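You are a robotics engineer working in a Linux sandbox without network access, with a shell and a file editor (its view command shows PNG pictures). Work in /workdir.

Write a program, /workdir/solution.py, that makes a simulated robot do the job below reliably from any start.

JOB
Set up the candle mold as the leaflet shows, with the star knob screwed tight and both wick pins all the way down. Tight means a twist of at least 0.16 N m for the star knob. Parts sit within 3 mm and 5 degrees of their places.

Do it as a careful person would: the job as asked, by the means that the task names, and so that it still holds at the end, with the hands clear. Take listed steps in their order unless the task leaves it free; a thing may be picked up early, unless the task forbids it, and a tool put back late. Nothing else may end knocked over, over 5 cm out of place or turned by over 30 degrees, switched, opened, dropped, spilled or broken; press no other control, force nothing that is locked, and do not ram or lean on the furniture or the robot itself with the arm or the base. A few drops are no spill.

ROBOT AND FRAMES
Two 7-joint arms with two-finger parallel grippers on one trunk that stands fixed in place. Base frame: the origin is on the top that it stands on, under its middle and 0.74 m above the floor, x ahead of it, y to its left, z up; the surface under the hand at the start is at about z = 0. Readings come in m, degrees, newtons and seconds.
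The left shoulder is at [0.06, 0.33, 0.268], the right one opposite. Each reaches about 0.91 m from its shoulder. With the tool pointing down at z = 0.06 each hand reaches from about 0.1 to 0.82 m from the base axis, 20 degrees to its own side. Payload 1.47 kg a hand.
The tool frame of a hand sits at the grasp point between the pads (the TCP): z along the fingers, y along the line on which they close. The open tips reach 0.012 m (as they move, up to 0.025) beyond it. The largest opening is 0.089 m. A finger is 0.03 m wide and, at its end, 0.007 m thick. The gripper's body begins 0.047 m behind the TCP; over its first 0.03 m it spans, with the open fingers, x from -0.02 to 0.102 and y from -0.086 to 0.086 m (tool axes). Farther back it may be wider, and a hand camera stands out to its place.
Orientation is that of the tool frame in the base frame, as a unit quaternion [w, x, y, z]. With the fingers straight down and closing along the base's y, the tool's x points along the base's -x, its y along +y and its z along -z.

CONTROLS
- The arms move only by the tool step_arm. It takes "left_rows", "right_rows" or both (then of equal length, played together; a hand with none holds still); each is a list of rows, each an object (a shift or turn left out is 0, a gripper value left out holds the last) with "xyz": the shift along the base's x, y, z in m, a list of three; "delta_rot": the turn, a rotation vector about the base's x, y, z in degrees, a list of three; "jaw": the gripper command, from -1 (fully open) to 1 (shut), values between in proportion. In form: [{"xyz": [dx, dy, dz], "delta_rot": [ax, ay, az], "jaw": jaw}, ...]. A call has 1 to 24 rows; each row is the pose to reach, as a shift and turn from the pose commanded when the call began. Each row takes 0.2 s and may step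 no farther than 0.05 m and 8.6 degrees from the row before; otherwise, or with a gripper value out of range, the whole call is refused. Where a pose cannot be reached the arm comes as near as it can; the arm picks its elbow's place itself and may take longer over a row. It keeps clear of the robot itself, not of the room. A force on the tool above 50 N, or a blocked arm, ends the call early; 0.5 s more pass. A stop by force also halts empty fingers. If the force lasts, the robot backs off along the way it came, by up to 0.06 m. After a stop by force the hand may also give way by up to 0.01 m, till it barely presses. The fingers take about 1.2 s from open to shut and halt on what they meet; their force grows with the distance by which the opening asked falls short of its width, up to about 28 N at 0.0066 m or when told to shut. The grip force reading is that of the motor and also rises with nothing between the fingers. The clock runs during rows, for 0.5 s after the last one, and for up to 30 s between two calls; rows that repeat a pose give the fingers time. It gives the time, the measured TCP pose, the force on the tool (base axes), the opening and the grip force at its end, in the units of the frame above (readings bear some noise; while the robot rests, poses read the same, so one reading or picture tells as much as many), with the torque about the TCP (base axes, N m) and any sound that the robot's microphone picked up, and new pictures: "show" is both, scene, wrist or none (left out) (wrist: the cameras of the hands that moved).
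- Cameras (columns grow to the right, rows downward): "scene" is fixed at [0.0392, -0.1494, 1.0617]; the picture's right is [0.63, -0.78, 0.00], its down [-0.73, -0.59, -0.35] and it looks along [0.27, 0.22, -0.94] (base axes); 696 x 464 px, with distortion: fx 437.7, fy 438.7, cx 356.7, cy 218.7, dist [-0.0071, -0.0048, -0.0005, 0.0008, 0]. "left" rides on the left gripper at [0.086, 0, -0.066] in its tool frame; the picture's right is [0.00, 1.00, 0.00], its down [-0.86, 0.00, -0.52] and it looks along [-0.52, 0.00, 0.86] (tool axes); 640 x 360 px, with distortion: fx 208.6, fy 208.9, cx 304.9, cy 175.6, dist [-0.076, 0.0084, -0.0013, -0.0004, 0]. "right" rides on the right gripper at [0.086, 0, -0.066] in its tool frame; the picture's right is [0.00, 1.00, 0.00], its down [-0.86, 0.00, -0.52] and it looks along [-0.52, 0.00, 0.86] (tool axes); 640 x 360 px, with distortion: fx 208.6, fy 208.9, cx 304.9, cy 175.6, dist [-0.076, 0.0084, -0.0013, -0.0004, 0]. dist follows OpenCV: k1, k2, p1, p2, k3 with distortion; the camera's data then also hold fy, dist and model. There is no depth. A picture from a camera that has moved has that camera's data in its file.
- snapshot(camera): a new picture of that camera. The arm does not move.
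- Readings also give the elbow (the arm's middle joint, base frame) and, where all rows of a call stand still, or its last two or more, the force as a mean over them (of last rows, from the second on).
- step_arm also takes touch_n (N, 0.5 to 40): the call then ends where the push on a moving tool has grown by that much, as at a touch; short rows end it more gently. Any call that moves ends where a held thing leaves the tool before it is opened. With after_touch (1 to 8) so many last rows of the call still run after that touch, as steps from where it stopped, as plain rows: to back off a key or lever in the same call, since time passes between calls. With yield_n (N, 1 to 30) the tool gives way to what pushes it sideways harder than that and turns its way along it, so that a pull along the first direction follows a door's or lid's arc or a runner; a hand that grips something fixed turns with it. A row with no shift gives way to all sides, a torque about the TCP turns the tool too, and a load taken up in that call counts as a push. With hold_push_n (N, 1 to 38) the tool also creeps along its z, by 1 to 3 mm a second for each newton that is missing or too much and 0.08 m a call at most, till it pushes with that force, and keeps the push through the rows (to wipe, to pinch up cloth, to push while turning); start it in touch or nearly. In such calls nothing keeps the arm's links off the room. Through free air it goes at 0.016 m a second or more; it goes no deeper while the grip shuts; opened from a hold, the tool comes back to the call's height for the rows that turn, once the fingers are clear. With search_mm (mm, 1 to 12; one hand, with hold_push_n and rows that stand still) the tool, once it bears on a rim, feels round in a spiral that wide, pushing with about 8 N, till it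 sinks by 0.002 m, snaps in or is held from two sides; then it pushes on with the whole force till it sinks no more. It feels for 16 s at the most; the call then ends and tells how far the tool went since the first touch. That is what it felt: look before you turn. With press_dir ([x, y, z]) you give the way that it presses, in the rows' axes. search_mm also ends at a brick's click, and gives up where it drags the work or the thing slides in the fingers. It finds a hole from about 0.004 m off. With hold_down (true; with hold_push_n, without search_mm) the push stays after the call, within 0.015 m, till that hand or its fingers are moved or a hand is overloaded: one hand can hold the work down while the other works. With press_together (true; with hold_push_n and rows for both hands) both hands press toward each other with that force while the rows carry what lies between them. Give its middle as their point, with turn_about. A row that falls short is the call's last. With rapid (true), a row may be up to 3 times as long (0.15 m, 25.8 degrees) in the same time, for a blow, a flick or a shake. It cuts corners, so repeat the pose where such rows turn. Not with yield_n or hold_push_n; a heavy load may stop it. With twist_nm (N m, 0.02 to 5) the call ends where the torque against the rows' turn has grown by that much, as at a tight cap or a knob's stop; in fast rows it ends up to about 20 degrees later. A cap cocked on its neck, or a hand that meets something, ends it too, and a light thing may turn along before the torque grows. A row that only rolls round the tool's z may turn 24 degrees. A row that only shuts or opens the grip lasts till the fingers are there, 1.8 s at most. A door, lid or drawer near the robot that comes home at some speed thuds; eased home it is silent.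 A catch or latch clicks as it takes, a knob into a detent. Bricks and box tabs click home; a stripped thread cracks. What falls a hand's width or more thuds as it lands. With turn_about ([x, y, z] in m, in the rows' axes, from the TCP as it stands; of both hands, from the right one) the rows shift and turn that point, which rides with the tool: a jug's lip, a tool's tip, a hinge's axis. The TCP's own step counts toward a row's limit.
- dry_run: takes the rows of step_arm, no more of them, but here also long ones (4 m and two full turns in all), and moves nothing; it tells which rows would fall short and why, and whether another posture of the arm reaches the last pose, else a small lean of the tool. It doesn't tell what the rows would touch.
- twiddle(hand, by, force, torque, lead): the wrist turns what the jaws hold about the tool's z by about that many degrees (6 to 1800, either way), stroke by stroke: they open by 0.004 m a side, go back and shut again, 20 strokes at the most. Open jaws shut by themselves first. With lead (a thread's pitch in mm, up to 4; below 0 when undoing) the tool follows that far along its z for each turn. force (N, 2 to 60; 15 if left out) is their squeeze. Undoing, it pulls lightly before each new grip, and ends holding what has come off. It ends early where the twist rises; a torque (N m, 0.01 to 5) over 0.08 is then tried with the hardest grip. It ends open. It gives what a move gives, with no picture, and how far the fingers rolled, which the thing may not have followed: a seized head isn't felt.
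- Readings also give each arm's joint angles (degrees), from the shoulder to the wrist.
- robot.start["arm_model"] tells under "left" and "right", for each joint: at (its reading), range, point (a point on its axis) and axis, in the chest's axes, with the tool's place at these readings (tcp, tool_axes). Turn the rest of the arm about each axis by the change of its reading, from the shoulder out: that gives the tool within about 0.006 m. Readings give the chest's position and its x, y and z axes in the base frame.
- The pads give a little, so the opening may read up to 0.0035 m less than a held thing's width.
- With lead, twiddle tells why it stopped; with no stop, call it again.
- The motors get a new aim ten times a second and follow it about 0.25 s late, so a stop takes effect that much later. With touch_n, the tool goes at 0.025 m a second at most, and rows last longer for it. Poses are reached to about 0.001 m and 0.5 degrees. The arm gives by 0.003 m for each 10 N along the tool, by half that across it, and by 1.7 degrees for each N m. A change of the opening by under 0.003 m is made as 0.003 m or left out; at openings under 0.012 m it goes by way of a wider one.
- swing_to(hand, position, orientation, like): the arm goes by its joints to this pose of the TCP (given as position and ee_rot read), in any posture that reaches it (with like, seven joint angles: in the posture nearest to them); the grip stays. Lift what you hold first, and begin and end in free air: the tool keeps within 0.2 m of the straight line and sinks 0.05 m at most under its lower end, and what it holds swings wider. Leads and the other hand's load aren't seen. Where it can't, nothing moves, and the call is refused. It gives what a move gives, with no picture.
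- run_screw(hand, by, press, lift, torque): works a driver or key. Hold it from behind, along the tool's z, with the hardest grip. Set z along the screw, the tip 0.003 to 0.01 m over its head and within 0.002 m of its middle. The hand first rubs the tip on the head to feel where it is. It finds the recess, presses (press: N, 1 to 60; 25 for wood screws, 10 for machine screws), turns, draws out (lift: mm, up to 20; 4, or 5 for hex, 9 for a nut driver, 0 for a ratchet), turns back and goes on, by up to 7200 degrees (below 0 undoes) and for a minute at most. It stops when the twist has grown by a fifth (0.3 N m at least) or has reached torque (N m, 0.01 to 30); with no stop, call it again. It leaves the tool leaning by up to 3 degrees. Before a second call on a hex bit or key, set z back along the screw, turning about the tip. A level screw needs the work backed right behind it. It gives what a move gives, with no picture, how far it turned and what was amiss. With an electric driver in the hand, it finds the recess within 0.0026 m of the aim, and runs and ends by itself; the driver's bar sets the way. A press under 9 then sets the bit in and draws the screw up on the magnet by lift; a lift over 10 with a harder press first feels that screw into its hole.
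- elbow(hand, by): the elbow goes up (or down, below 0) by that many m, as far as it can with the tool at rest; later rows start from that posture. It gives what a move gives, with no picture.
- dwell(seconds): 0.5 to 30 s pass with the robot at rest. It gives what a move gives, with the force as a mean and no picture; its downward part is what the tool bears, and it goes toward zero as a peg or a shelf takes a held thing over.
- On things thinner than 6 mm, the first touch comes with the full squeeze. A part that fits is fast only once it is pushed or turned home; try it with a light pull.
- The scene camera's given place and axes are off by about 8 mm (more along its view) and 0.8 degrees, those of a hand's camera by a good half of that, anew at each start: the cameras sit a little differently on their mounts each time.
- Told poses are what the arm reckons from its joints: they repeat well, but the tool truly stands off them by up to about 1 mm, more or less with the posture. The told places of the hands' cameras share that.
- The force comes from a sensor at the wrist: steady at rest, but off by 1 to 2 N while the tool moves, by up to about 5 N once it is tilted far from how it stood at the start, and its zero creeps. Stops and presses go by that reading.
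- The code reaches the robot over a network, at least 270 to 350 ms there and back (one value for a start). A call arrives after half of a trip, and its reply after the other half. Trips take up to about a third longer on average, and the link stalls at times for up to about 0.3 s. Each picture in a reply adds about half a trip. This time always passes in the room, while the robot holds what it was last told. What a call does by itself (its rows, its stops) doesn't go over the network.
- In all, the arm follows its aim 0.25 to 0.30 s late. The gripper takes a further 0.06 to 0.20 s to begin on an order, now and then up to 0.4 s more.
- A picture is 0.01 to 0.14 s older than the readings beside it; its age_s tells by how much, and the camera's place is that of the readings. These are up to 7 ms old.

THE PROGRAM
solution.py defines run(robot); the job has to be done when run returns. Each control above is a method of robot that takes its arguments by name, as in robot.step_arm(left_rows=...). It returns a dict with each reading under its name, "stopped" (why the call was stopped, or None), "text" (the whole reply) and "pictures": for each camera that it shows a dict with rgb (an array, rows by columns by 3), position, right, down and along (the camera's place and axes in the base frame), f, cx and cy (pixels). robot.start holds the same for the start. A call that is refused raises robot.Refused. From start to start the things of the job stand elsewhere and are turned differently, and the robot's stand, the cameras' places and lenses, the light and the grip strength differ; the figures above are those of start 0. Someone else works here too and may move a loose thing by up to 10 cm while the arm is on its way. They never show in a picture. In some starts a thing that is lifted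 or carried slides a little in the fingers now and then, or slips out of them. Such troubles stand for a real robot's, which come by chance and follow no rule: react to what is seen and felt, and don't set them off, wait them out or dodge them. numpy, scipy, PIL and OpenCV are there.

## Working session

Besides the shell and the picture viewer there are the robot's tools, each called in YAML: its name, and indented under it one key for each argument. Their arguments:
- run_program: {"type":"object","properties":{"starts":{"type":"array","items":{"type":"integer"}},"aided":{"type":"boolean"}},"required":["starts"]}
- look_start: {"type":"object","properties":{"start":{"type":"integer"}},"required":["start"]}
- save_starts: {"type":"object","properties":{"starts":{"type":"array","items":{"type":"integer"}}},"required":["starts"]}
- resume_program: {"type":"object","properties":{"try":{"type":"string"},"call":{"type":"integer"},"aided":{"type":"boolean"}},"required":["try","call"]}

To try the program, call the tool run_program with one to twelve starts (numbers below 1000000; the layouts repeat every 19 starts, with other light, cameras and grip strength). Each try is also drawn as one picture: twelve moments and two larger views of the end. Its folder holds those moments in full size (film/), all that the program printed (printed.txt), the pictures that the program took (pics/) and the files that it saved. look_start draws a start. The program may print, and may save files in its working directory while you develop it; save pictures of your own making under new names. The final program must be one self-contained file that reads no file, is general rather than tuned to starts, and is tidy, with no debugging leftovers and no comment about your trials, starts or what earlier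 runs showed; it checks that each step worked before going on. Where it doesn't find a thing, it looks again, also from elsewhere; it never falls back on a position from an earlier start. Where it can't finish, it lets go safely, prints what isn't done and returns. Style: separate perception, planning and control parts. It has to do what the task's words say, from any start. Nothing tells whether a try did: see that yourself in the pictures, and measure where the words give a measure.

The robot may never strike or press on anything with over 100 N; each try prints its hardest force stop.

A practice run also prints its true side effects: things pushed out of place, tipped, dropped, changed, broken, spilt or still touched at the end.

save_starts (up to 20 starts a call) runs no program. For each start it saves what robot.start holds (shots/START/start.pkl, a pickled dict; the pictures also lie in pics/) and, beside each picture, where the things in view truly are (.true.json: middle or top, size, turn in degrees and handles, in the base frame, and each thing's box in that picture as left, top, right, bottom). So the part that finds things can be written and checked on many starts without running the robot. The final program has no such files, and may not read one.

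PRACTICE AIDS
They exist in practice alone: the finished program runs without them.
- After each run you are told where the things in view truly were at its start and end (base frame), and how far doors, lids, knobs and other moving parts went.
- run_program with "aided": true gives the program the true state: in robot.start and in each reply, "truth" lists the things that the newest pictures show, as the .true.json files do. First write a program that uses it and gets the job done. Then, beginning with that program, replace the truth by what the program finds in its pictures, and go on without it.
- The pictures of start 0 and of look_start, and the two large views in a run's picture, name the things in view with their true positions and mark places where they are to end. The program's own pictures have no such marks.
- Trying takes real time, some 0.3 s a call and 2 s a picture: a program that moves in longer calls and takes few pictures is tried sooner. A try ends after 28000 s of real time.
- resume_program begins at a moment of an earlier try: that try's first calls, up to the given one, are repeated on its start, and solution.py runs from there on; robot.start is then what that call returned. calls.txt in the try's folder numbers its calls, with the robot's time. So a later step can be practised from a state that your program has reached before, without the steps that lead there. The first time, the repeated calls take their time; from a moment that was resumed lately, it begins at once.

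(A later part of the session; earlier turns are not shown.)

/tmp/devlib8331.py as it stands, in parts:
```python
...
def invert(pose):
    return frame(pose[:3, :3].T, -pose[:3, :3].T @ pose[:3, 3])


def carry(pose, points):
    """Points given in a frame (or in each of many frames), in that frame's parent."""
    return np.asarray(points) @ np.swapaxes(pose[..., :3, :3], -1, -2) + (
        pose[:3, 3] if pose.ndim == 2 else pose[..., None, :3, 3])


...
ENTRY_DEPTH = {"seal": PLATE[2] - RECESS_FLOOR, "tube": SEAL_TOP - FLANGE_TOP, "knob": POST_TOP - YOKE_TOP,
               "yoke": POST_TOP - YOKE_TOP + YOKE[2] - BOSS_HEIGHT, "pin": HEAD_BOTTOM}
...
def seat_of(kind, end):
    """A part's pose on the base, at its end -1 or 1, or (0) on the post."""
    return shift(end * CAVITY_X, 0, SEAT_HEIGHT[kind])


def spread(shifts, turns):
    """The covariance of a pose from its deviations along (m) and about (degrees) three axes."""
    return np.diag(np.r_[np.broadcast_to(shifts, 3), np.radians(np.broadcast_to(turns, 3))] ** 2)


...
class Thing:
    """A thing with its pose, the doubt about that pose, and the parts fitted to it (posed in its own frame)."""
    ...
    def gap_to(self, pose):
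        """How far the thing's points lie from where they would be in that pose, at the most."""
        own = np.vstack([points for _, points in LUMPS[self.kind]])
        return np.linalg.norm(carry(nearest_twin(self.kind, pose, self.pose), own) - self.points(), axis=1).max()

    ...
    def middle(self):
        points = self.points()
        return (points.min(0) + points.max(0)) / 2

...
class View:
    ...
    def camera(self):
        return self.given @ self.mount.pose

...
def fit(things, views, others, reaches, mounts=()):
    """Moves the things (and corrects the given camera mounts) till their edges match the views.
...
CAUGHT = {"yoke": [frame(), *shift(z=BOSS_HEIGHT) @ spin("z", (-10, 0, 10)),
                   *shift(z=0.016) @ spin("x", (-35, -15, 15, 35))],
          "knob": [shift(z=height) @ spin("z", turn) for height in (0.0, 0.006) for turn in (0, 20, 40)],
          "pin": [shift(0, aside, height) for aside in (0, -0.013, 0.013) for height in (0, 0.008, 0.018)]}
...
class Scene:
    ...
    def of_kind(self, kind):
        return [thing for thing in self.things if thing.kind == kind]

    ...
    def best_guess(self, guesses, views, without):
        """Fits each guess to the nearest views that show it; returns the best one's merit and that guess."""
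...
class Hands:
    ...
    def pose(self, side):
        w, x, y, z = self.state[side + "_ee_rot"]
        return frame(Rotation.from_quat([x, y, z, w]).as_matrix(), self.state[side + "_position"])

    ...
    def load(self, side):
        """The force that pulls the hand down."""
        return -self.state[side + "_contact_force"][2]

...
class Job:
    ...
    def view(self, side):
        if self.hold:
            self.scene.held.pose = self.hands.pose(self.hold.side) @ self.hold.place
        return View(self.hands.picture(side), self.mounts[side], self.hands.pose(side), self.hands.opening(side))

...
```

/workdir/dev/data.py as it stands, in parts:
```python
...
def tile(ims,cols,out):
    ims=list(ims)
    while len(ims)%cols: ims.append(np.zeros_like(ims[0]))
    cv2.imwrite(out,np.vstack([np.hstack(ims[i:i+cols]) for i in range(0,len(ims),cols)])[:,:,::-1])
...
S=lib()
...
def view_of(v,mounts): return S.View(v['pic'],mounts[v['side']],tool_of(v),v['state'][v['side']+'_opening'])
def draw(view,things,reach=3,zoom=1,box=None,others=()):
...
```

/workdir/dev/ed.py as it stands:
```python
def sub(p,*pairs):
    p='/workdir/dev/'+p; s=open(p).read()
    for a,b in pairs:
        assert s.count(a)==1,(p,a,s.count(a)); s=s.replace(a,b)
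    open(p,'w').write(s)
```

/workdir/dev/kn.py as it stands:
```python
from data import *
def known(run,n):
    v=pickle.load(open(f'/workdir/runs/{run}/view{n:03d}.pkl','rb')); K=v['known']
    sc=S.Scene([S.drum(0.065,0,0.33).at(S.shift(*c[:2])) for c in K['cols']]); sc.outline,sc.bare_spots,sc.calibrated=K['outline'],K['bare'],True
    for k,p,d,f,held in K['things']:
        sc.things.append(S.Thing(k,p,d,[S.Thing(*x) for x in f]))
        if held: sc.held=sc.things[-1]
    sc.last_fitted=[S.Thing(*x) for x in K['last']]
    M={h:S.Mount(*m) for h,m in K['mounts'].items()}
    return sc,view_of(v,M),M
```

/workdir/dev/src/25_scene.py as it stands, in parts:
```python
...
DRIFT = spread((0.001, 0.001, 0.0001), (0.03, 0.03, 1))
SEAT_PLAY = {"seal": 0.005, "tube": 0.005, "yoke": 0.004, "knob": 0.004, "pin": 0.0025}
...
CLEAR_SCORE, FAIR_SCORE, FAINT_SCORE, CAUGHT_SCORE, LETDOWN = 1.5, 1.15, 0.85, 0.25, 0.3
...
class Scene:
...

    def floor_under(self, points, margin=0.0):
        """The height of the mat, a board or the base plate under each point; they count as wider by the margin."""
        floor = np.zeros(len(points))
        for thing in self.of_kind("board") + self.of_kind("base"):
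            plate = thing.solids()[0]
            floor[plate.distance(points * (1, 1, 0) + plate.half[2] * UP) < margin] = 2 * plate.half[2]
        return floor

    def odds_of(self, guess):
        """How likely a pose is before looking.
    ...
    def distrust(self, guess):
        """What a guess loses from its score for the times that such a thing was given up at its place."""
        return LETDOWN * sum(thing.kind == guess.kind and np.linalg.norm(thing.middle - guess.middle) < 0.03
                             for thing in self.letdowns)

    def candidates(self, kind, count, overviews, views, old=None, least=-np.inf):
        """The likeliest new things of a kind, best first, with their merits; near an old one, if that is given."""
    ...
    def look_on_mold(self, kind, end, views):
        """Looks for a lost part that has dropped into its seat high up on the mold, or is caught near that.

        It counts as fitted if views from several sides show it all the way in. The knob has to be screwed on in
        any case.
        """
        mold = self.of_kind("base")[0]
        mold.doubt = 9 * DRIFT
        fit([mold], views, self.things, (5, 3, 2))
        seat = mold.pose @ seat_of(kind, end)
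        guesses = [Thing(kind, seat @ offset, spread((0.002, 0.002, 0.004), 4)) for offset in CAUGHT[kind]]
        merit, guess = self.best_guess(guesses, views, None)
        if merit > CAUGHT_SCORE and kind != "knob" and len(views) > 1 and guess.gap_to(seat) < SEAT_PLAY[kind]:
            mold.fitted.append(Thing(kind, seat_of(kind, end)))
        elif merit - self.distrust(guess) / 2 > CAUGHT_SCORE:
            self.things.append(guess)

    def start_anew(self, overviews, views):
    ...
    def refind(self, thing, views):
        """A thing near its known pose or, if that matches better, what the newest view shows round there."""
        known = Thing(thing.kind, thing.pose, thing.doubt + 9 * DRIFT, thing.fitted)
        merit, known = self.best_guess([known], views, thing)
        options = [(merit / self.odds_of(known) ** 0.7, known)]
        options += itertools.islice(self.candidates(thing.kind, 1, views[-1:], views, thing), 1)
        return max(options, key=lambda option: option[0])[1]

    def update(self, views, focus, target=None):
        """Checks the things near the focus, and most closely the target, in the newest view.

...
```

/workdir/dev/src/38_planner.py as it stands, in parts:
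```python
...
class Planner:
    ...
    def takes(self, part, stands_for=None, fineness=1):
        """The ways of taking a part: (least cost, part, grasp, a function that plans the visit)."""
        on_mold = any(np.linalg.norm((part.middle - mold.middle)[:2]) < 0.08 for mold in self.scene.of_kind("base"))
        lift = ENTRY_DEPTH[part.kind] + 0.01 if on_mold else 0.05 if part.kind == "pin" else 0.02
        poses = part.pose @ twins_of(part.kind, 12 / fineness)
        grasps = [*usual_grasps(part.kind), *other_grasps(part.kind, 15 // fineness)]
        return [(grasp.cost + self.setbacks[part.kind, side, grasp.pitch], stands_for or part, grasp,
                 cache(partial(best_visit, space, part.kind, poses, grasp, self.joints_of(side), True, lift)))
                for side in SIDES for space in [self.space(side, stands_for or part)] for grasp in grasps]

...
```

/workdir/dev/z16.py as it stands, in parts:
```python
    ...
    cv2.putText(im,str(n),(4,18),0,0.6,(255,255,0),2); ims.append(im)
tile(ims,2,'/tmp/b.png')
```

```bash
cd /workdir; L=$(grep -n "c319 view86" runs/044_start209/log.txt | head -1 | cut -d: -f1); sed -n "$L,+125p" runs/044_start209/log.txt | grep -v -E "swing|check_hold" | cut -c1-200; cat dev/z14.py; cat dev/src/30_planning.py | sed -n 130,230p
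```

```text
   c319 view86
>> deliver 
>> insert 
>> sight 
>> look_at 
   c320 view87
<< look_at ('base', None, 0.68)
report yoke 0.6 [0.4, 0.4, 0.0] 0.1
<< sight ([175.4, 129.0, 150.1], [2.7, -0.7, 129.3])
   c321 t740 step_ r 1x xyz=[0.4, 3.6, -4.0] delta_rot=[-0.78, 0.55, -0.73]  -> [175.5, 128.6, 271.1] F[0.5, 0.0, 0.2] Tz-0.01 op14.0/28 
>> sight 
>> look_at 
   c322 view88
<< look_at ('base', None, 0.68)
report yoke 0.57 [0.6, 0.3, -0.0] 0.1
<< sight ([175.6, 129.9, 150.0], [3.4, -0.5, 129.3])
   c323 t742 step_ r 3x xyz=[0.2, 0.9, -22.0] delta_rot=[-0.39, 0.12, -0.44]  -> [176.2, 129.9, 248.7] F[0.2, -0.1, 0.2] Tz-0.01 op14.0/27 
>> lower 
   c324 t744 step_ r 9x xyz=[0.0, 0.0, -8.0] {'touch_n': 3} -> [176.1, 130.3, 241.2] F[0.1, 0.0, 0.8] Tz-0.01 op14.0/28 
   c325 t749 step_ r 21x xyz=[0.0, 0.0, -83.2] {'touch_n': 3} -> [175.7, 129.5, 174.0] F[-0.2, -0.8, 0.5] Tz-0.01 op14.0/28 stopped in row 19 (right hand): the force on the tool changed by as much as 
   c326 t751 step_ r 3x xyz=[0.0, 0.0, 0.0] {'hold_push_n': 5} -> [175.6, 129.3, 169.7] F[-1.8, -3.5, 3.8] Tz-0.01 op14.0/28 
   c327 t752 step_ r 22x xyz=[0.0, 0.0, -21.7] {'touch_n': 3} -> [175.5, 129.2, 169.5] F[-0.2, -0.6, 0.5] Tz0.0 op14.0/28 stopped in row 3 (right hand): the force on the tool changed by as much as was
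   c328 t754 step_ r 3x xyz=[0.0, 0.0, 0.0] {'hold_push_n': 5} -> [175.6, 129.3, 169.3] F[-1.9, -4.1, 4.8] Tz-0.01 op14.0/28 
<< lower 19.3
   c329 t755 step_ r 1x jaw=0.28  -> [175.7, 129.3, 169.2] F[0.0, 0.2, 0.5] Tz0.0 op31.6/0 
   c330 t757 step_ r 2x xyz=[0.3, 1.4, 40.0]  -> [175.6, 131.5, 206.8] F[0.3, 0.2, 0.3] Tz0.0 op31.6/0 
   c331 view89
report pin 0.91 [0.0, -0.1, 3.6] 0.1
!! deliver Trouble the pin does not sit in its place
   c332 t758 step_ r 1x xyz=[0.2, -2.2, 1.1] delta_rot=[1.36, -0.4, 0.08]  -> [176.3, 129.1, 207.6] F[0.2, 0.1, 0.2] Tz0.01 op31.6/0 
>> fetch 
<< fetch 78
>> take ('pi:l10', 2.5)
>> look_at 
   c336 view90
<< look_at ('pin', None, 0.87)
   c337 t772 step_ l 1x xyz=[0.0, 0.0, -15.0]  -> [177.4, 121.3, 189.7] F[0.6, 0.1, 0.6] Tz0.03 op31.6/0 
>> look_at 
   c338 view91
!! look_at Moved things at the pin are not as they were
!! take Moved things at the pin are not as they were
   c339 t774 step_ l 1x xyz=[0.0, 0.0, 15.0]  -> [177.3, 121.0, 205.3] F[0.7, -0.1, 0.4] Tz0.03 op31.6/0 
>> fetch 
!! fetch Stuck no way was found to take the pin
>> search 
   c340 view92
   c342 view93
   c344 view94
   c346 view95
## ONMOLD pin 1 3 0.51 [-4.0, 2.9, 5.8] 3.9 7.7
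<< search [('base', [177.0, 81.0, 67.0], 0), ('pin', [177.0, 128.0, 85.0], 4), [('pin', 1)]]
>> fetch 
<< fetch 104
>> take ('pi:l10', 2.0)
>> look_at 
   c348 view96
<< look_at ('pin', None, 0.93)
   c349 t818 step_ l 1x xyz=[0.0, 0.0, -15.0]  -> [177.2, 124.7, 191.5] F[-0.1, 0.4, 0.5] Tz0.02 op31.6/0 
>> look_at 
   c350 view97
!! look_at Moved things at the pin are not as they were
!! take Moved things at the pin are not as they were
   c351 t820 step_ l 1x xyz=[0.0, 0.0, 15.0]  -> [177.6, 124.2, 207.1] F[0.1, 0.2, 0.3] Tz0.02 op31.6/0 
>> fetch 
!! fetch Stuck no way was found to take the pin
>> search 
   c352 view98
   c354 view99
   c356 view100
   c358 view101
## ONMOLD pin 1 3 0.52 [-3.9, 2.6, 6.0] 3.8 7.7
   c360 view102
   c362 view103
   c366 view104
   c368 view105
   c370 view106
   c372 view107
   c374 view108
   c377 view109
   c379 view110
   c381 view111
<< search [('base', [177.0, 81.0, 67.0], 0), [('pin', 1)]]
>> search 
   c382 view112
   c384 view113
   c386 view114
   c388 view115
## ONMOLD pin 1 3 0.51 [-3.4, 2.5, 5.6] 3.6 7.1
   c390 view116
   c392 view117
from z8 import *
import time
test('041_start188',40,'yoke',0); test('041_start188',40,'yoke',0,(41,42,43,44))
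for r,n in (('040_start181',53),('041_start186',None),('041_start189',None),('041_start190',None),('041_start193',None),('041_start194',None),('041_start195',None),('041_start187',None)):
    L=open(f'/workdir/runs/{r}/log.txt').read(); n=n or int(re.search(r'view(\d+)',L[L.index('## DROP yoke'):]).group(1))+1
    test(r,n,'yoke',0)
def planner(run,sc,n):
    start=pickle.load(open('/workdir/shots/%d/start.pkl'%(int(run.split('start')[1])%19),'rb'))
    arms={h:S.Arm(h,start) for h in S.SIDES}; st=pickle.load(open(f'/workdir/runs/{run}/view{n:03d}.pkl','rb'))['state']
    return S.Planner(arms,sc,lambda h:np.array(st[h+'_joint angles']))
def plan(run,n,sc,step):
    P=planner(run,sc,n); t=time.time()
    try: T=P.fetch(sc.of_kind(step[0]),S.Goal(sc.of_kind('base')[0].pose@S.seat_of(*step),True)); print(run,T.take.side,T.grasp.width,T.grasp.pitch,round(T.cost,1),T.goal.on_mold,round(time.time()-t))
    except S.Stuck as e: print(run,e,round(time.time()-t))
sc,w,M=known('041_start188',40); sc.look_on_mold('yoke',0,[w]); print([(t.middle,t.tilt) for t in sc.of_kind('yoke')])
if sc.of_kind('yoke'): plan('041_start188',40,sc,('yoke',0))
sc,w,M=known('041_start194',45); sc.discover([w],[w],['knob']); print([(t.middle,t.tilt,t.pose[:3,2]) for t in sc.of_kind('knob')]); plan('041_start194',45,sc,('knob',0))
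sc,w,M=known('040_start182',66); sc.things.remove(sc.of_kind('pin')[0]); sc.discover([w],[w],['pin']); print([(t.middle,t.tilt) for t in sc.of_kind('pin')]); plan('040_start182',66,sc,('pin',1))

    def follow(self, joints, poses):
        """The joint path of least motion along straight lines through poses, or None if there is none."""
        joints = np.array(joints, float)
        path, last = [joints], self.tool(joints)
        for corner in poses:
            for goal in between(last, corner, 0.012, 5.0):
                for _ in range(2):
                    turns, elbow, wrist, tcp = self._chain(joints)
                    axes = np.array([turns[i][:, 2 - i % 2] for i in range(7)]) * self.signs[:, None]
                    pivots = np.array([self.shoulder] * 3 + [elbow, wrist, wrist, tcp])
                    jacobian = np.vstack([np.cross(axes, tcp - pivots).T, axes.T])
                    way, turn = difference(frame(turns[6] @ TOOL_FLIP, tcp), goal)
                    step = np.linalg.lstsq(jacobian, np.r_[way, np.radians(turn)], rcond=None)[0]
                    joints = joints + np.degrees(step)
                if np.abs(joints - path[-1]).max() > 14 or not self.within_limits(joints):
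                    return None
                path.append(joints)
            last = corner


class Space:
    """What one arm has to keep clear of: the table, the things on it and the rest of the robot."""

    def __init__(self, arm, solids, other_arm, other_joints):
        self.arm = arm
        self.solids = solids + MAST + [other_arm.column(0.09)]
        self.column = arm.column(0.09)
        hand, radii = hand_balls(FULL_OPENING)
        self.other = np.vstack([other_arm.link_balls(other_joints), carry(other_arm.tool(other_joints), hand[::3])])
        self.other_radii = np.r_[LINK_RADII + 0.015, radii[::3] + 0.06]

    def gaps(self, centres, radii, solids):
        """For each set of balls, its least gap (up to FAR) to the table, the other arm and each solid."""
        flat, sizes = centres.reshape(-1, 3), np.tile(radii, len(centres))
        low, high = flat.min(0) - radii.max() - FAR, flat.max(0) + radii.max() + FAR
        gaps = np.full((len(solids) + 2, len(flat)), FAR)
        gaps[0] = np.minimum(flat[:, 2] - sizes, FAR)
        near = ((self.other + self.other_radii[:, None] > low) & (self.other - self.other_radii[:, None] < high)).all(1)
        if near.any():
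            gaps[1] = np.minimum((cdist(flat, self.other[near]) - self.other_radii[near]).min(1) - sizes, FAR)
        for row, solid in zip(gaps[2:], solids):
            middle, extent = solid.pose[:3, 3], np.abs(solid.pose[:3, :3]) @ solid.half
            if (middle + extent > low).all() and (middle - extent < high).all():
                close = np.flatnonzero(np.abs(flat[:, 2] - middle[2]) - sizes < extent[2] + FAR)
                row[close] = np.minimum(solid.distance(flat[close]) - sizes[close], FAR)
        return gaps.reshape(len(gaps), len(centres), -1).min(2).T

    def hand_gaps(self, poses, opening):
        centres, radii = hand_balls(opening)
        return self.gaps(carry(np.asarray(poses), centres), radii, self.solids + [self.column])

    def load_gaps(self, poses, load):
        """Gaps of a held part, whose pose is given in the tool frame."""
        points = np.vstack([solid.surface() for solid in load.solids()])
        return self.gaps(carry(np.asarray(poses), points), np.full(len(points), 0.003), self.solids + [self.column])

    def link_gaps(self, path):
        """The least gap of the links to anything, and of the hand and the forearm to their own upper arm."""
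        balls, upper, lower = self.arm.link_balls(path), LINK_JOINTS < 3, LINK_JOINTS > 3
        hand, sizes = hand_balls(FULL_OPENING)
        ends = np.concatenate([carry(self.arm.tool(path), hand[::5]), balls[:, lower]], 1)
        sizes = np.r_[sizes[::5] + 0.035, LINK_RADII[lower] - 0.03]
        own = np.linalg.norm(ends[:, :, None] - balls[:, None, upper], axis=-1) - sizes[:, None] - LINK_RADII[upper]
        return np.min([self.gaps(balls, LINK_RADII, self.solids).min(1), own.min((1, 2)),
                       (self.column.distance(balls[:, lower]) - LINK_RADII[lower]).min(1) + 0.03], 0)

    def path_gaps(self, path, opening, load=None):
        poses = self.arm.tool(path)
        gaps = np.minimum(self.link_gaps(path), self.hand_gaps(poses, opening).min(1))
        return gaps if load is None else np.minimum(gaps, self.load_gaps(poses, load).min(1))


class Route:
    """A search for swings, straight lines in joint space, from one posture to another."""

    def __init__(self, space, start, goal, opening, load, barred):
        self.space, self.arm, self.opening, self.load, self.barred = space, space.arm, opening, load, barred
        self.ends = np.array([start, goal], float)
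        self.end_places = self.arm.tool(self.ends)[:, :3, 3]
        self.end_gaps = space.path_gaps(self.ends, opening, load)

    def is_clear(self, start, end):
        """Whether a swing is allowed and free, with more room away from the route's ends than at them."""
        if any(np.allclose((start, end), leg, atol=3) for leg in self.barred):
            return False
        path = np.linspace(start, end, int(np.abs(end - start).max() / 3) + 3)
        tcp = self.arm.tool(path)[:, :3, 3]
        chord = unit(tcp[-1] - tcp[0])
        along = np.clip((tcp - tcp[0]) @ chord, 0, np.linalg.norm(tcp[-1] - tcp[0]))
        if (np.linalg.norm(tcp - tcp[0] - along[:, None] * chord, axis=1).max() > 0.16
                or tcp[:, 2].min() < min(tcp[0, 2], tcp[-1, 2]) - 0.03):
            return False
        needed = np.minimum((self.end_gaps - 0.002 + 0.1 * cdist(tcp, self.end_places)).min(1), 0.02)
        return bool((self.space.path_gaps(path, self.opening, self.load) >= needed).all())

    def low_stops(self):
        """Postures a little over the ends and the straight line between them, or beside that line."""
        for share, rise, outward in itertools.product((0, 0.25, 0.5, 0.75, 1), (0.025, 0.06), (0.0, 0.08)):
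            seed, place = ((1 - share) * start + share * end for start, end in (self.ends, self.end_places))
```

```bash
cd /workdir; grep -l "pin does not" runs/0[2-4]*/printed.txt; for r in 027 028 037 038 039 040 041 042 044; do echo -n "$r: "; for d in runs/${r}_*; do awk '/^>> take/{k=substr($3,3,2)} /^<< lower/{if(k=="pi") printf "%d ", $3}' $d/log.txt; echo -n "| "; done; echo; done; for r in 027 028 037 038 039 040 041 042 044; do echo -n "$r: "; grep -h "^report pin" runs/${r}_*/log.txt | sed -E 's/.*, (.*)\].*/\1/' | tr '\n' ' '; echo; done
```

```text
runs/025_start112/printed.txt
runs/040_start182/printed.txt
runs/044_start209/printed.txt
027: 0 2 | 0 -2 | -1 0 | 4 0 | 1 -1 | 0 0 | -1 0 | 0 0 | 0 0 | 0 5 | -1 0 | 
028: -1 0 | -1 0 | 0 -1 | 0 0 | -1 0 | 0 0 | 1 0 | 2 0 | 0 0 | 0 2 | 0 0 | 
037: 0 0 | 0 2 | 1 6 | 0 0 | 1 0 | 0 0 | 1 0 | 0 0 | 0 0 | 0 0 | 2 0 | 0 0 | 
038: -1 -1 | | 0 -1 | 1 0 | 0 1 | 1 3 | 0 -1 | -1 0 | 0 0 | 0 0 | | -1 0 | 
039: 3 0 | 0 87 -2 | 
040: 1 | 0 0 | | | -1 0 | 0 0 | 0 0 | 1 0 | 0 0 | | 0 -4 | 
041: -1 | 0 | 0 0 | | | 0 | 1 | 0 | | -1 | | 0 0 | 
042: -1 -1 | 2 | | 1 | 0 | 0 0 | 0 | 0 | 0 | 0 | 2 | 0 | 
044: 26 45 0 19 | | | | | | | | | | 
027: -1.0 -0.9 -0.5 -0.9 -0.6 -0.6 -0.2 -0.3 0.5 -1.1 -0.1 0.3 -0.0 -0.7 -1.2 -1.1 0.4 -1.0 -0.1 -0.6 -0.9 -0.7 
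028: -0.8 0.8 -0.8 -0.9 0.3 -0.2 0.2 -0.4 -0.7 0.4 -0.6 0.2 -1.4 -0.1 -0.1 0.2 -0.9 -0.8 0.9 0.3 -0.3 0.5 
037: -0.7 -0.3 -0.2 -0.6 -1.3 -0.3 -0.4 -0.2 -0.0 0.1 -0.4 -1.1 -0.3 -0.6 -0.7 0.4 -0.2 -0.3 0.5 0.3 -1.7 -0.8 -0.6 -1.6 
038: -0.2 -0.7 -1.2 -1.0 0.2 -0.4 0.1 -0.5 -0.9 -0.2 -1.1 -0.3 -0.3 -0.4 -0.7 -1.2 -0.4 0.2 0.2 -0.3 
039: -0.4 0.1 -0.2 0.0 
040: -0.3 -0.5 -1.2 -0.4 -0.8 -0.6 -0.3 -0.1 -0.4 -0.5 0.3 0.3 0.4 0.1 -0.4 
041: 0.0 -0.1 -0.0 -0.2 -1.3 -0.5 -1.2 -0.3 -1.0 -0.6 
042: -0.3 -0.5 0.0 -0.6 -0.0 -0.6 -0.8 -0.5 -0.6 -0.2 -0.2 0.2 -0.9 
044: -0.7 3.6 
```

```bash
cd /workdir/dev; cat > z20.py <<'E'
from kn import *
import re,os
def cases(run):
    L=open(f'/workdir/runs/{run}/log.txt').read()
    for m in re.finditer(r'## ONMOLD (\w+) (-?\d) (\d) (.*)',L):
        ns=[int(x) for x in re.findall(r'view(\d+)',L[:m.start()])][-int(m.group(3)):]
        yield m.group(1),int(m.group(2)),ns,m.group(4)
if __name__=='__main__':
  for run in sorted(os.path.basename(r) for r in glob.glob('/workdir/runs/044_*'))[int(sys.argv[1])::2]:
    for kind,end,ns,old in list(cases(run))[:4]:
        sc,w,M=known(run,ns[-1]); W=[view_of(pickle.load(open(f'/workdir/runs/{run}/view{m:03d}.pkl','rb')),M) for m in ns]
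        mold=sc.of_kind('base')[0]; z0=mold.pose[2,3]
        mold.doubt=S.spread((0.003,0.003,0.004),(0.1,0.1,3)); (sh,_),=S.fit([mold],W,sc.things,(5,3,2,2))
        seat=mold.pose@S.seat_of(kind,end)
        g=[S.Thing(kind,seat@o,S.spread((0.002,0.002,0.004),4)) for o in S.CAUGHT[kind]]
        m,g=sc.best_guess(g,W,None); T=S.invert(seat)@g.pose
        print(run,kind,end,ns,'OLD',old,'| mold z %.1f sh %.2f merit %.2f gap %.1f'%((mold.pose[2,3]-z0)*1000,sh,m,g.gap_to(seat)*1000),(T[:3,3]*1000).round(1),'tilt %.1f'%g.tilt,[round(w.camera[2,3],2) for w in W],flush=True)
E
export OMP_NUM_THREADS=1; (python3 z20.py 0 > /tmp/a0 & python3 z20.py 1 > /tmp/a1; wait); sort /tmp/a0 /tmp/a1 | sed 's/np.float64//g'; grep -n -A3 "survey" ../runs/044_start209/log.txt | cut -c1-400 | head -20
```

```text
044_start209 pin -1 [64, 65, 66] OLD 0.48 [-0.4, -2.0, -3.8] 1.5 4.7 | mold z -4.5 sh 0.46 merit 0.81 gap 2.0 [-0.1 -1.3 -0.5] tilt 1.1 [(0.26), (0.26), (0.26)]
044_start209 pin 1 [81, 82, 83] OLD 0.89 [1.0, 0.2, -5.5] 1.0 6.4 | mold z -5.7 sh 0.43 merit 0.89 gap 3.2 [ 3.2 -0.1 -0.4] tilt 0.3 [(0.26), (0.26), (0.26)]
044_start209 pin 1 [93, 94, 95] OLD 0.51 [-4.0, 2.9, 5.8] 3.9 7.7 | mold z -1.0 sh 0.67 merit 0.51 gap 7.8 [-3.3  3.1  6.3] tilt 3.6 [(0.27), (0.27), (0.27)]
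044_start209 yoke 0 [49, 50, 51] OLD 0.36 [0.8, 0.1, -3.7] 0.1 3.8 | mold z -3.7 sh 0.35 merit 0.36 gap 2.2 [ 1.9 -0.2 -0.8] tilt 0.1 [(0.26), (0.26), (0.26)]
044_start210 pin -1 [56, 57, 58] OLD 0.56 [-0.5, -0.2, -0.7] 0.1 0.9 | mold z -1.1 sh 0.73 merit 0.56 gap 0.7 [-0.6  0.2 -0.4] tilt 0.3 [(0.27), (0.27), (0.27)]
044_start210 pin 1 [65, 66, 67] OLD 0.52 [-1.5, 0.5, -0.2] 1.0 1.6 | mold z -1.3 sh 0.70 merit 0.53 gap 1.5 [-1.5  0.3  0.3] tilt 1.0 [(0.27), (0.27), (0.27)]
044_start210 yoke 0 [41, 42, 43] OLD 0.43 [-0.5, 0.2, -0.6] 0.6 1.2 | mold z -0.7 sh 0.53 merit 0.43 gap 1.0 [-0.6  0.2 -0.3] tilt 0.6 [(0.26), (0.26), (0.26)]
044_start211 pin -1 [58, 59, 60] OLD 0.44 [1.1, -0.4, -0.1] 1.0 1.1 | mold z -0.0 sh 0.69 merit 0.44 gap 1.1 [ 1.  -0.4 -0.1] tilt 1.0 [(0.26), (0.26), (0.26)]
044_start211 pin 1 [67, 68, 69] OLD 0.51 [1.4, 0.5, 0.1] 1.1 1.5 | mold z 0.5 sh 0.68 merit 0.51 gap 1.2 [ 1.1  0.5 -0.2] tilt 1.0 [(0.27), (0.27), (0.27)]
044_start213 pin -1 [56, 57, 58] OLD 0.42 [1.1, 0.2, -0.4] 0.5 1.2 | mold z -0.7 sh 0.64 merit 0.42 gap 1.0 [ 1.   0.2 -0.1] tilt 0.4 [(0.27), (0.27), (0.27)]
044_start213 pin 1 [65, 66, 67] OLD 0.58 [-0.2, 0.2, -0.1] 0.5 1.0 | mold z -0.4 sh 0.72 merit 0.58 gap 1.1 [-0.1  0.3  0. ] tilt 0.5 [(0.26), (0.26), (0.27)]
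044_start213 yoke 0 [41, 42, 43] OLD 0.43 [0.3, 0.0, -0.3] 1.1 1.2 | mold z -0.2 sh 0.54 merit 0.43 gap 1.1 [ 0.3 -0.  -0.2] tilt 1.1 [(0.26), (0.27), (0.27)]
044_start214 knob 0 [52, 53, 54] OLD 0.44 [-0.3, 0.4, 5.5] 1.0 5.9 | mold z -0.3 sh 0.70 merit 0.44 gap 5.9 [-0.3  0.7  5.5] tilt 1.1 [(0.27), (0.27), (0.27)]
044_start214 pin -1 [68, 69, 70] OLD 0.55 [1.3, -0.8, -0.5] 0.4 1.6 | mold z -1.1 sh 0.70 merit 0.55 gap 1.6 [ 1.4 -0.7 -0.2] tilt 0.5 [(0.27), (0.27), (0.27)]
044_start214 pin 1 [77, 78, 79] OLD 0.56 [0.4, -0.5, -1.0] 0.5 1.4 | mold z -1.4 sh 0.67 merit 0.56 gap 1.1 [ 0.4 -0.5 -0.5] tilt 0.5 [(0.27), (0.27), (0.27)]
044_start214 yoke 0 [43, 44, 45] OLD 0.42 [-0.0, -0.0, -0.2] 0.4 0.9 | mold z -0.5 sh 0.53 merit 0.42 gap 0.8 [-0.  -0.2 -0.1] tilt 0.3 [(0.27), (0.27), (0.27)]
044_start215 pin -1 [74, 75, 76] OLD 0.55 [0.5, 0.3, -0.3] 0.3 0.7 | mold z -0.3 sh 0.73 merit 0.55 gap 0.6 [ 0.5  0.2 -0.2] tilt 0.3 [(0.27), (0.27), (0.27)]
044_start215 pin 1 [83, 84, 85] OLD 0.43 [-1.5, -0.6, 0.1] 1.2 1.6 | mold z -0.5 sh 0.71 merit 0.43 gap 1.4 [-1.2 -0.5  0.1] tilt 1.0 [(0.26), (0.26), (0.26)]
044_start215 yoke 0 [43, 44, 45] OLD 0.01 [-0.3, -0.5, 9.2] 2.3 18.1 | mold z -0.4 sh 0.71 merit 0.01 gap 18.2 [-0.3 -0.6  9.3] tilt 2.3 [(0.27), (0.27), (0.27)]
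044_start216 pin -1 [56, 57, 58] OLD 0.51 [-0.7, 1.4, -1.3] 1.1 2.0 | mold z -0.3 sh 0.69 merit 0.51 gap 2.1 [-0.6  1.5 -1.2] tilt 1.1 [(0.27), (0.27), (0.27)]
044_start216 pin 1 [65, 66, 67] OLD 0.48 [-1.5, 1.1, -0.2] 0.8 1.9 | mold z 0.3 sh 0.71 merit 0.49 gap 1.8 [-1.4  1.  -0.3] tilt 0.8 [(0.27), (0.27), (0.27)]
044_start216 yoke 0 [41, 42, 43] OLD 0.39 [-0.4, 0.5, -0.0] 0.3 0.9 | mold z -0.1 sh 0.55 merit 0.48 gap 0.9 [-0.4  0.5  0. ] tilt 0.2 [(0.27), (0.27), (0.27)]
044_start217 knob 0 [47, 48, 49] OLD 0.4 [0.6, -0.2, 5.8] 1.3 6.3 | mold z 0.2 sh 0.66 merit 0.41 gap 6.3 [ 1.  -0.1  5.8] tilt 1.3 [(0.27), (0.27), (0.27)]
044_start217 pin -1 [63, 64, 65] OLD 0.56 [-0.4, 0.6, 0.0] 0.3 0.8 | mold z -0.5 sh 0.70 merit 0.56 gap 0.9 [-0.5  0.8  0.2] tilt 0.3 [(0.27), (0.27), (0.27)]
044_start217 pin 1 [72, 73, 74] OLD 0.5 [-2.3, 0.3, 0.6] 1.0 2.4 | mold z 0.3 sh 0.68 merit 0.50 gap 2.4 [-2.3  0.4  0.6] tilt 1.0 [(0.27), (0.27), (0.27)]
044_start218 knob 0 [57, 58, 59] OLD 0.04 [-2.3, 2.8, 2.8] 1.2 10.5 | mold z -0.1 sh 0.75 merit 0.04 gap 8.9 [-2.   2.2 -0.7] tilt 0.9 [(0.26), (0.26), (0.26)]
044_start218 knob 0 [61, 62, 63] OLD 0.04 [-2.1, 3.1, 3.7] 1.0 10.9 | mold z 0.4 sh 0.75 merit 0.04 gap 10.1 [-1.9  3.   2.3] tilt 0.9 [(0.26), (0.26), (0.26)]
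044_start218 knob 0 [69, 70, 71] OLD 0.01 [0.0, -2.0, 7.5] 1.1 11.5 | mold z -1.4 sh 0.73 merit 0.02 gap 9.3 [ 1.5 -2.7  3.3] tilt 0.8 [(0.26), (0.26), (0.26)]
044_start218 yoke 0 [41, 42, 43] OLD 0.39 [-0.3, -0.0, -1.0] 0.6 1.3 | mold z -1.2 sh 0.49 merit 0.49 gap 0.7 [-0.1 -0.1 -0.5] tilt 0.0 [(0.26), (0.26), (0.26)]
1:>> survey 
2-   c1 t1 step_ l 2x xyz=[0.0, 0.0, 61.5]  -> [374.0, 273.1, 380.9] F[0.1, 0.0, -0.2] Tz-0.01 op88.8/0 
3-   c2 t3 step_ r 3x xyz=[0.0, 0.0, 104.2]  -> [498.6, -66.7, 379.6] F[0.0, 0.1, -0.8] Tz0.0 op88.8/0 
4-   c3 t6 swing l   -> [200.2, 600.5, 399.5] F[0.3, -0.1, 0.4] Tz-0.01 op88.8/0 
--
21:!! survey Moved the views of the base do not agree
22:>> survey 
23-   c20 t45 step_ l 5x xyz=[0.0, 0.0, 179.9]  -> [246.1, 104.9, 379.9] F[0.2, -0.2, -0.2] Tz0.0 op88.8/0 
24-   c21 t47 step_ r 1x xyz=[0.0, 0.0, 0.0]  -> [199.7, -600.0, 400.2] F[0.0, -0.2, -0.3] Tz0.0 op88.8/0 
25-   c22 t50 swing l   -> [199.7, 600.0, 399.7] F[0.2, 0.0, 0.3] Tz-0.01 op88.8/0 
--
52:<< survey [('leaflet', [438.0, 104.0, 0.0], 0), ('base', [176.0, 81.0, 1.0], 0), ('board', [258.0, -126.0, 0.0], 0), ('board', [259.0, 325.0, 0.0], 0), ('tube', [264.0, 370.0, 9.0], 0), ('tube', [387.0, -302.0, 26.0], 91), ('seal', [202.0, -83.0, 9.0], 1), ('seal', [204.0, 283.0, 9.0], 1), ('pin', [273.0, 282.0, 11.0], 0), ('holder', [273.0, 282.0, 0.0], 0), ('pin', [270.0, -82.0, 11.0], 0), ('
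53->> fetch 
54-<< fetch 29
55->> take ('se:r0', 2.5)
```

```bash
cd /workdir/dev; sed -n 1,52p ../runs/044_start209/log.txt | cut -c1-100 | grep -v "^   c[0-9]* t[0-9]* step" | tr '\n' ';' | sed 's/F\[[^;]*;/;/g; s/  */ /g'; echo; cat > z21.py <<'E'
from kn import *
run=sys.argv[1]; ns=list(map(int,sys.argv[3:])); sc,w,M=known(run,int(sys.argv[2]))
for h,m in M.items(): print(h,(m.pose[:3,3]*1000).round(1),S.Rotation.from_matrix(m.pose[:3,:3]).as_rotvec(degrees=True).round(2))
ims=[]
for n in ns:
    v=pickle.load(open(f'/workdir/runs/{run}/view{n:03d}.pkl','rb')); w=view_of(v,M)
    im=draw(w,sc.things); cv2.putText(im,f"{n} {v['side']}",(4,18),0,0.6,(255,255,0),2); ims.append(im)
tile(ims,2,'/tmp/b.png')
E
OMP_NUM_THREADS=1 python3 z21.py 044_start209 18 8 9 12 15 16 17
```

```text
>> survey ; c3 t6 swing l -> [200.2, 600.5, 399.5] ; c4 t11 swing r -> [319.8, -200.6, 379.7] ; c5 view1; c6 t14 swing r -> [500.1, 0.3, 379.4] ; c7 view2; c8 t17 swing r -> [465.0, -264.3, 426.0] ; c9 t20 swing r -> [201.4, -600.2, 400.1] ; c10 t22 swing l -> [319.6, 199.5, 379.6] ; c11 view3; c12 t25 swing l -> [500.4, -0.7, 379.8] ; c13 view4; c14 t35 swing l -> [287.4, 146.9, 199.8] ; c15 view5; c16 t38 swing l -> [242.0, 150.8, 200.0] ; c17 view6; c18 t42 swing l -> [246.0, 104.0, 200.1] ; c19 view7;!! survey Moved the views of the base do not agree;>> survey ; c22 t50 swing l -> [199.7, 600.0, 399.7] ; c23 t53 swing r -> [319.5, -199.8, 380.0] ; c24 view8; c25 t56 swing r -> [500.5, 0.5, 380.2] ; c26 view9; c27 t59 swing r -> [466.5, -261.1, 425.1] ; c28 t61 swing r -> [199.4, -599.4, 399.8] ; c29 t64 swing l -> [319.9, 199.6, 379.4] ; c30 view10; c31 t67 swing l -> [500.3, -0.3, 380.0] ; c32 view11; c33 t77 swing l -> [203.7, 87.2, 199.5] ; c34 view12; c35 t81 swing l -> [162.2, 107.6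, 199.8] ; c36 view13; c37 t85 swing l -> [150.6, 62.6, 200.4] ; c38 view14; c39 t88 swing l -> [343.1, 299.7, 398.3] ; c40 t91 swing l -> [200.1, 599.6, 399.4] ; c41 t94 swing r -> [464.7, -255.8, 425.9] ; c42 t96 swing r -> [147.2, 92.7, 199.8] ; c43 view15; c44 t100 swing r -> [167.4, 50.4, 199.6] ; c45 view16; c46 t104 swing r -> [147.9, -58.1, 398.3] ; c47 t106 swing r -> [206.2, 77.0, 199.4] ; c48 view17;<< survey [('leaflet', [438.0, 104.0, 0.0], 0), ('base', [176.0, 81.0, 1.0], 0), ('board', [258.0, -;
left [-1.5  2.1  0.1] [ 0.05  0.41 -0.42]
right [ 2.  -3.   4.7] [ 0.14 -0.46 -0.12]
```

View /tmp/b.png

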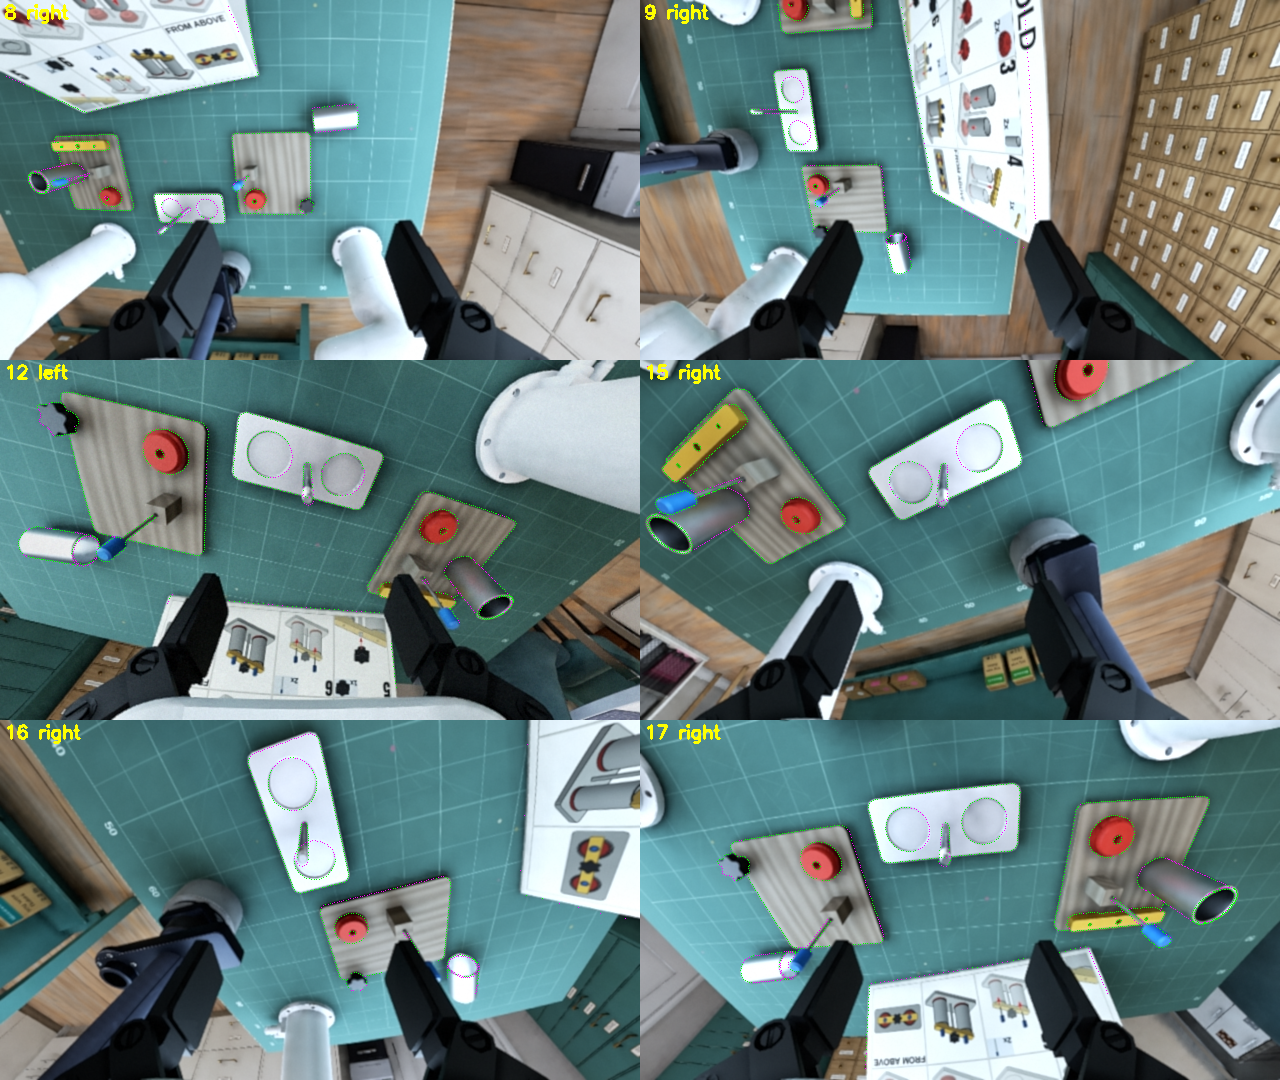

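```bash
cd /workdir/dev; python3 - <<'E'
from ed import sub
sub('src/25_scene.py',('''        It counts as fitted if views from several sides show it all the way in. The knob has to be screwed on in
        any case.
        """
        mold = self.of_kind("base")[0]
        mold.doubt = 9 * DRIFT
        fit([mold], views, self.things, (5, 3, 2))
        seat = mold.pose @ seat_of(kind, end)
        guesses = [Thing(kind, seat @ offset, spread((0.002, 0.002, 0.004), 4)) for offset in CAUGHT[kind]]
        merit, guess = self.best_guess(guesses, views, None)
        if merit > CAUGHT_SCORE and kind != "knob" and len(views) > 1 and guess.gap_to(seat) < SEAT_PLAY[kind]:
            mold.fitted.append(Thing(kind, seat_of(kind, end)))
        elif merit - self.distrust(guess) / 2 > CAUGHT_SCORE:
            self.things.append(guess)
''','''        It is measured against the mold as the same views show that, and counts as fitted if views from several
        sides have it all the way in. The knob has to be screwed on in any case.
        """
        mold = self.of_kind("base")[0]
        shown = Thing("base", mold.pose, spread((0.003, 0.003, 0.004), (0.1, 0.1, 3)), mold.fitted)
        fit([shown], views, [thing for thing in self.things if thing is not mold], (5, 3, 2, 2))
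        seat = shown.pose @ seat_of(kind, end)
        guesses = [Thing(kind, seat @ offset, spread((0.002, 0.002, 0.004), 4)) for offset in CAUGHT[kind]]
        merit, guess = self.best_guess(guesses, views, None)
        if merit > CAUGHT_SCORE and kind != "knob" and len(views) > 1 and guess.gap_to(seat) < 0.004:
            mold.fitted.append(Thing(kind, seat_of(kind, end)))
        elif merit - self.distrust(guess) / 2 > CAUGHT_SCORE:
            self.things.append(Thing(kind, mold.pose @ invert(shown.pose) @ guess.pose, guess.doubt))
'''))
E
cat > z22.py <<'E'
from kn import *
run='044_start209'
for n0,n in ((None,90),(90,91),(None,96),(96,97)):
    sc,w,M=known(run,n); vs=[w] if n0 is None else [view_of(pickle.load(open(f'/workdir/runs/{run}/view{n0:03d}.pkl','rb')),M),w]
    t=sc.of_kind('pin')[0]; print(n,'known',(t.pose[:3,3]*1000).round(1),(S.carry(t.pose,S.PIN_HEAD)*1000).round(1),round(t.tilt,1))
    k=S.Thing(t.kind,t.pose,t.doubt+9*S.DRIFT); m,k=sc.best_guess([k],vs,t); print('  refit',round(m,2),round(sc.odds_of(k),2),(S.carry(k.pose,S.PIN_HEAD)*1000).round(1),round(k.tilt,1))
    for m,g in sc.candidates('pin',1,vs[-1:],vs,t): print('  cand',round(m,2),(S.carry(g.pose,S.PIN_HEAD)*1000).round(1),round(g.tilt,1))
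E
OMP_NUM_THREADS=1 python3 z22.py
```

```text
90 known [176.6 128.1  24.4] [176.7 128.2 131.4] 0.1
  refit 0.51 0.6 [176.8 127.2 131.4] 0.1
  cand 0.65 [177.1 120.6 118. ] 0.0
91 known [176.6 127.1  24.4] [176.7 127.2 131.4] 0.1
  refit 0.52 0.6 [176.8 127.4 131.3] 0.1
  cand 0.87 [177.3 120.5 118. ] 0.0
96 known [173.5 121.7  25.9] [176.9 128.1 132.7] 3.9
  refit 0.5 0.54 [177.6 128.2 132.7] 3.7
  cand 0.62 [176.4 120.6 118. ] 0.0
97 known [174.5 122.   25.9] [177.6 128.2 132.7] 3.7
  refit 0.46 0.54 [177.  128.  132.7] 3.7
  cand 0.72 [175.6 119.1 118. ] 0.0
```

```bash
cd /workdir/dev; python3 - <<'E'
from ed import sub
sub('src/25_scene.py',('''        """A thing near its known pose or, if that matches better, what the newest view shows round there."""
        known = Thing(thing.kind, thing.pose, thing.doubt + 9 * DRIFT, thing.fitted)
        merit, known = self.best_guess([known], views, thing)
''','''        """A thing near its known pose or, if that matches better, what the newest view shows round there.

        The signs are those of things on the table, so they are not tried for a part that is caught high on the mold.
        """
        known = Thing(thing.kind, thing.pose, thing.doubt + 9 * DRIFT, thing.fitted)
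        merit, known = self.best_guess([known], views, thing)
        if thing.kind in CAUGHT and self.at_mold(thing) and thing.middle[2] > 0.075:
            return known
'''),('''    def floor_under(self''','''    def at_mold(self, part):
        return any(np.linalg.norm((part.middle - mold.middle)[:2]) < 0.08 for mold in self.of_kind("base"))

    def floor_under(self'''))
sub('src/38_planner.py',('''        on_mold = any(np.linalg.norm((part.middle - mold.middle)[:2]) < 0.08 for mold in self.scene.of_kind("base"))
        lift = ENTRY_DEPTH[part.kind] + 0.01 if on_mold else 0.05 if part.kind == "pin" else 0.02
''','''        lift = ENTRY_DEPTH[part.kind] + 0.01 if self.scene.at_mold(part) else 0.05 if part.kind == "pin" else 0.02
'''))
E
grep -n -E "DROP|<< search|ONMOLD" ../runs/044_start218/log.txt | cut -c1-200 | head -8;  OMP_NUM_THREADS=1 python3 z21.py 044_start218 60 56 57 58 59
```

```text
250:## DROP yoke [487.0, -40.4, 157.8]
272:## ONMOLD yoke 0 3 0.39 [-0.3, -0.0, -1.0] 0.6 1.3
273:<< search [('base', [487.0, -41.0, 67.0], 0), [('knob', 0)]]
350:## DROP knob [487.6, -41.3, 172.5]
372:## ONMOLD knob 0 3 0.04 [-2.3, 2.8, 2.8] 1.2 10.5
373:<< search [('base', [488.0, -42.0, 68.0], 0), ('knob', [477.0, 106.0, 16.0], 123), [('knob', 0)]]
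384:## ONMOLD knob 0 3 0.04 [-2.1, 3.1, 3.7] 1.0 10.9
395:<< search [('base', [488.0, -41.0, 68.0], 0), ('knob', [478.0, 107.0, 15.0], 111), [('knob', 0)]]
left [ 0.4 -1.6  3. ] [-0.5  -0.05 -0.15]
right [ 1.3 -0.4  7.9] [-0.58  0.04  0.07]
```

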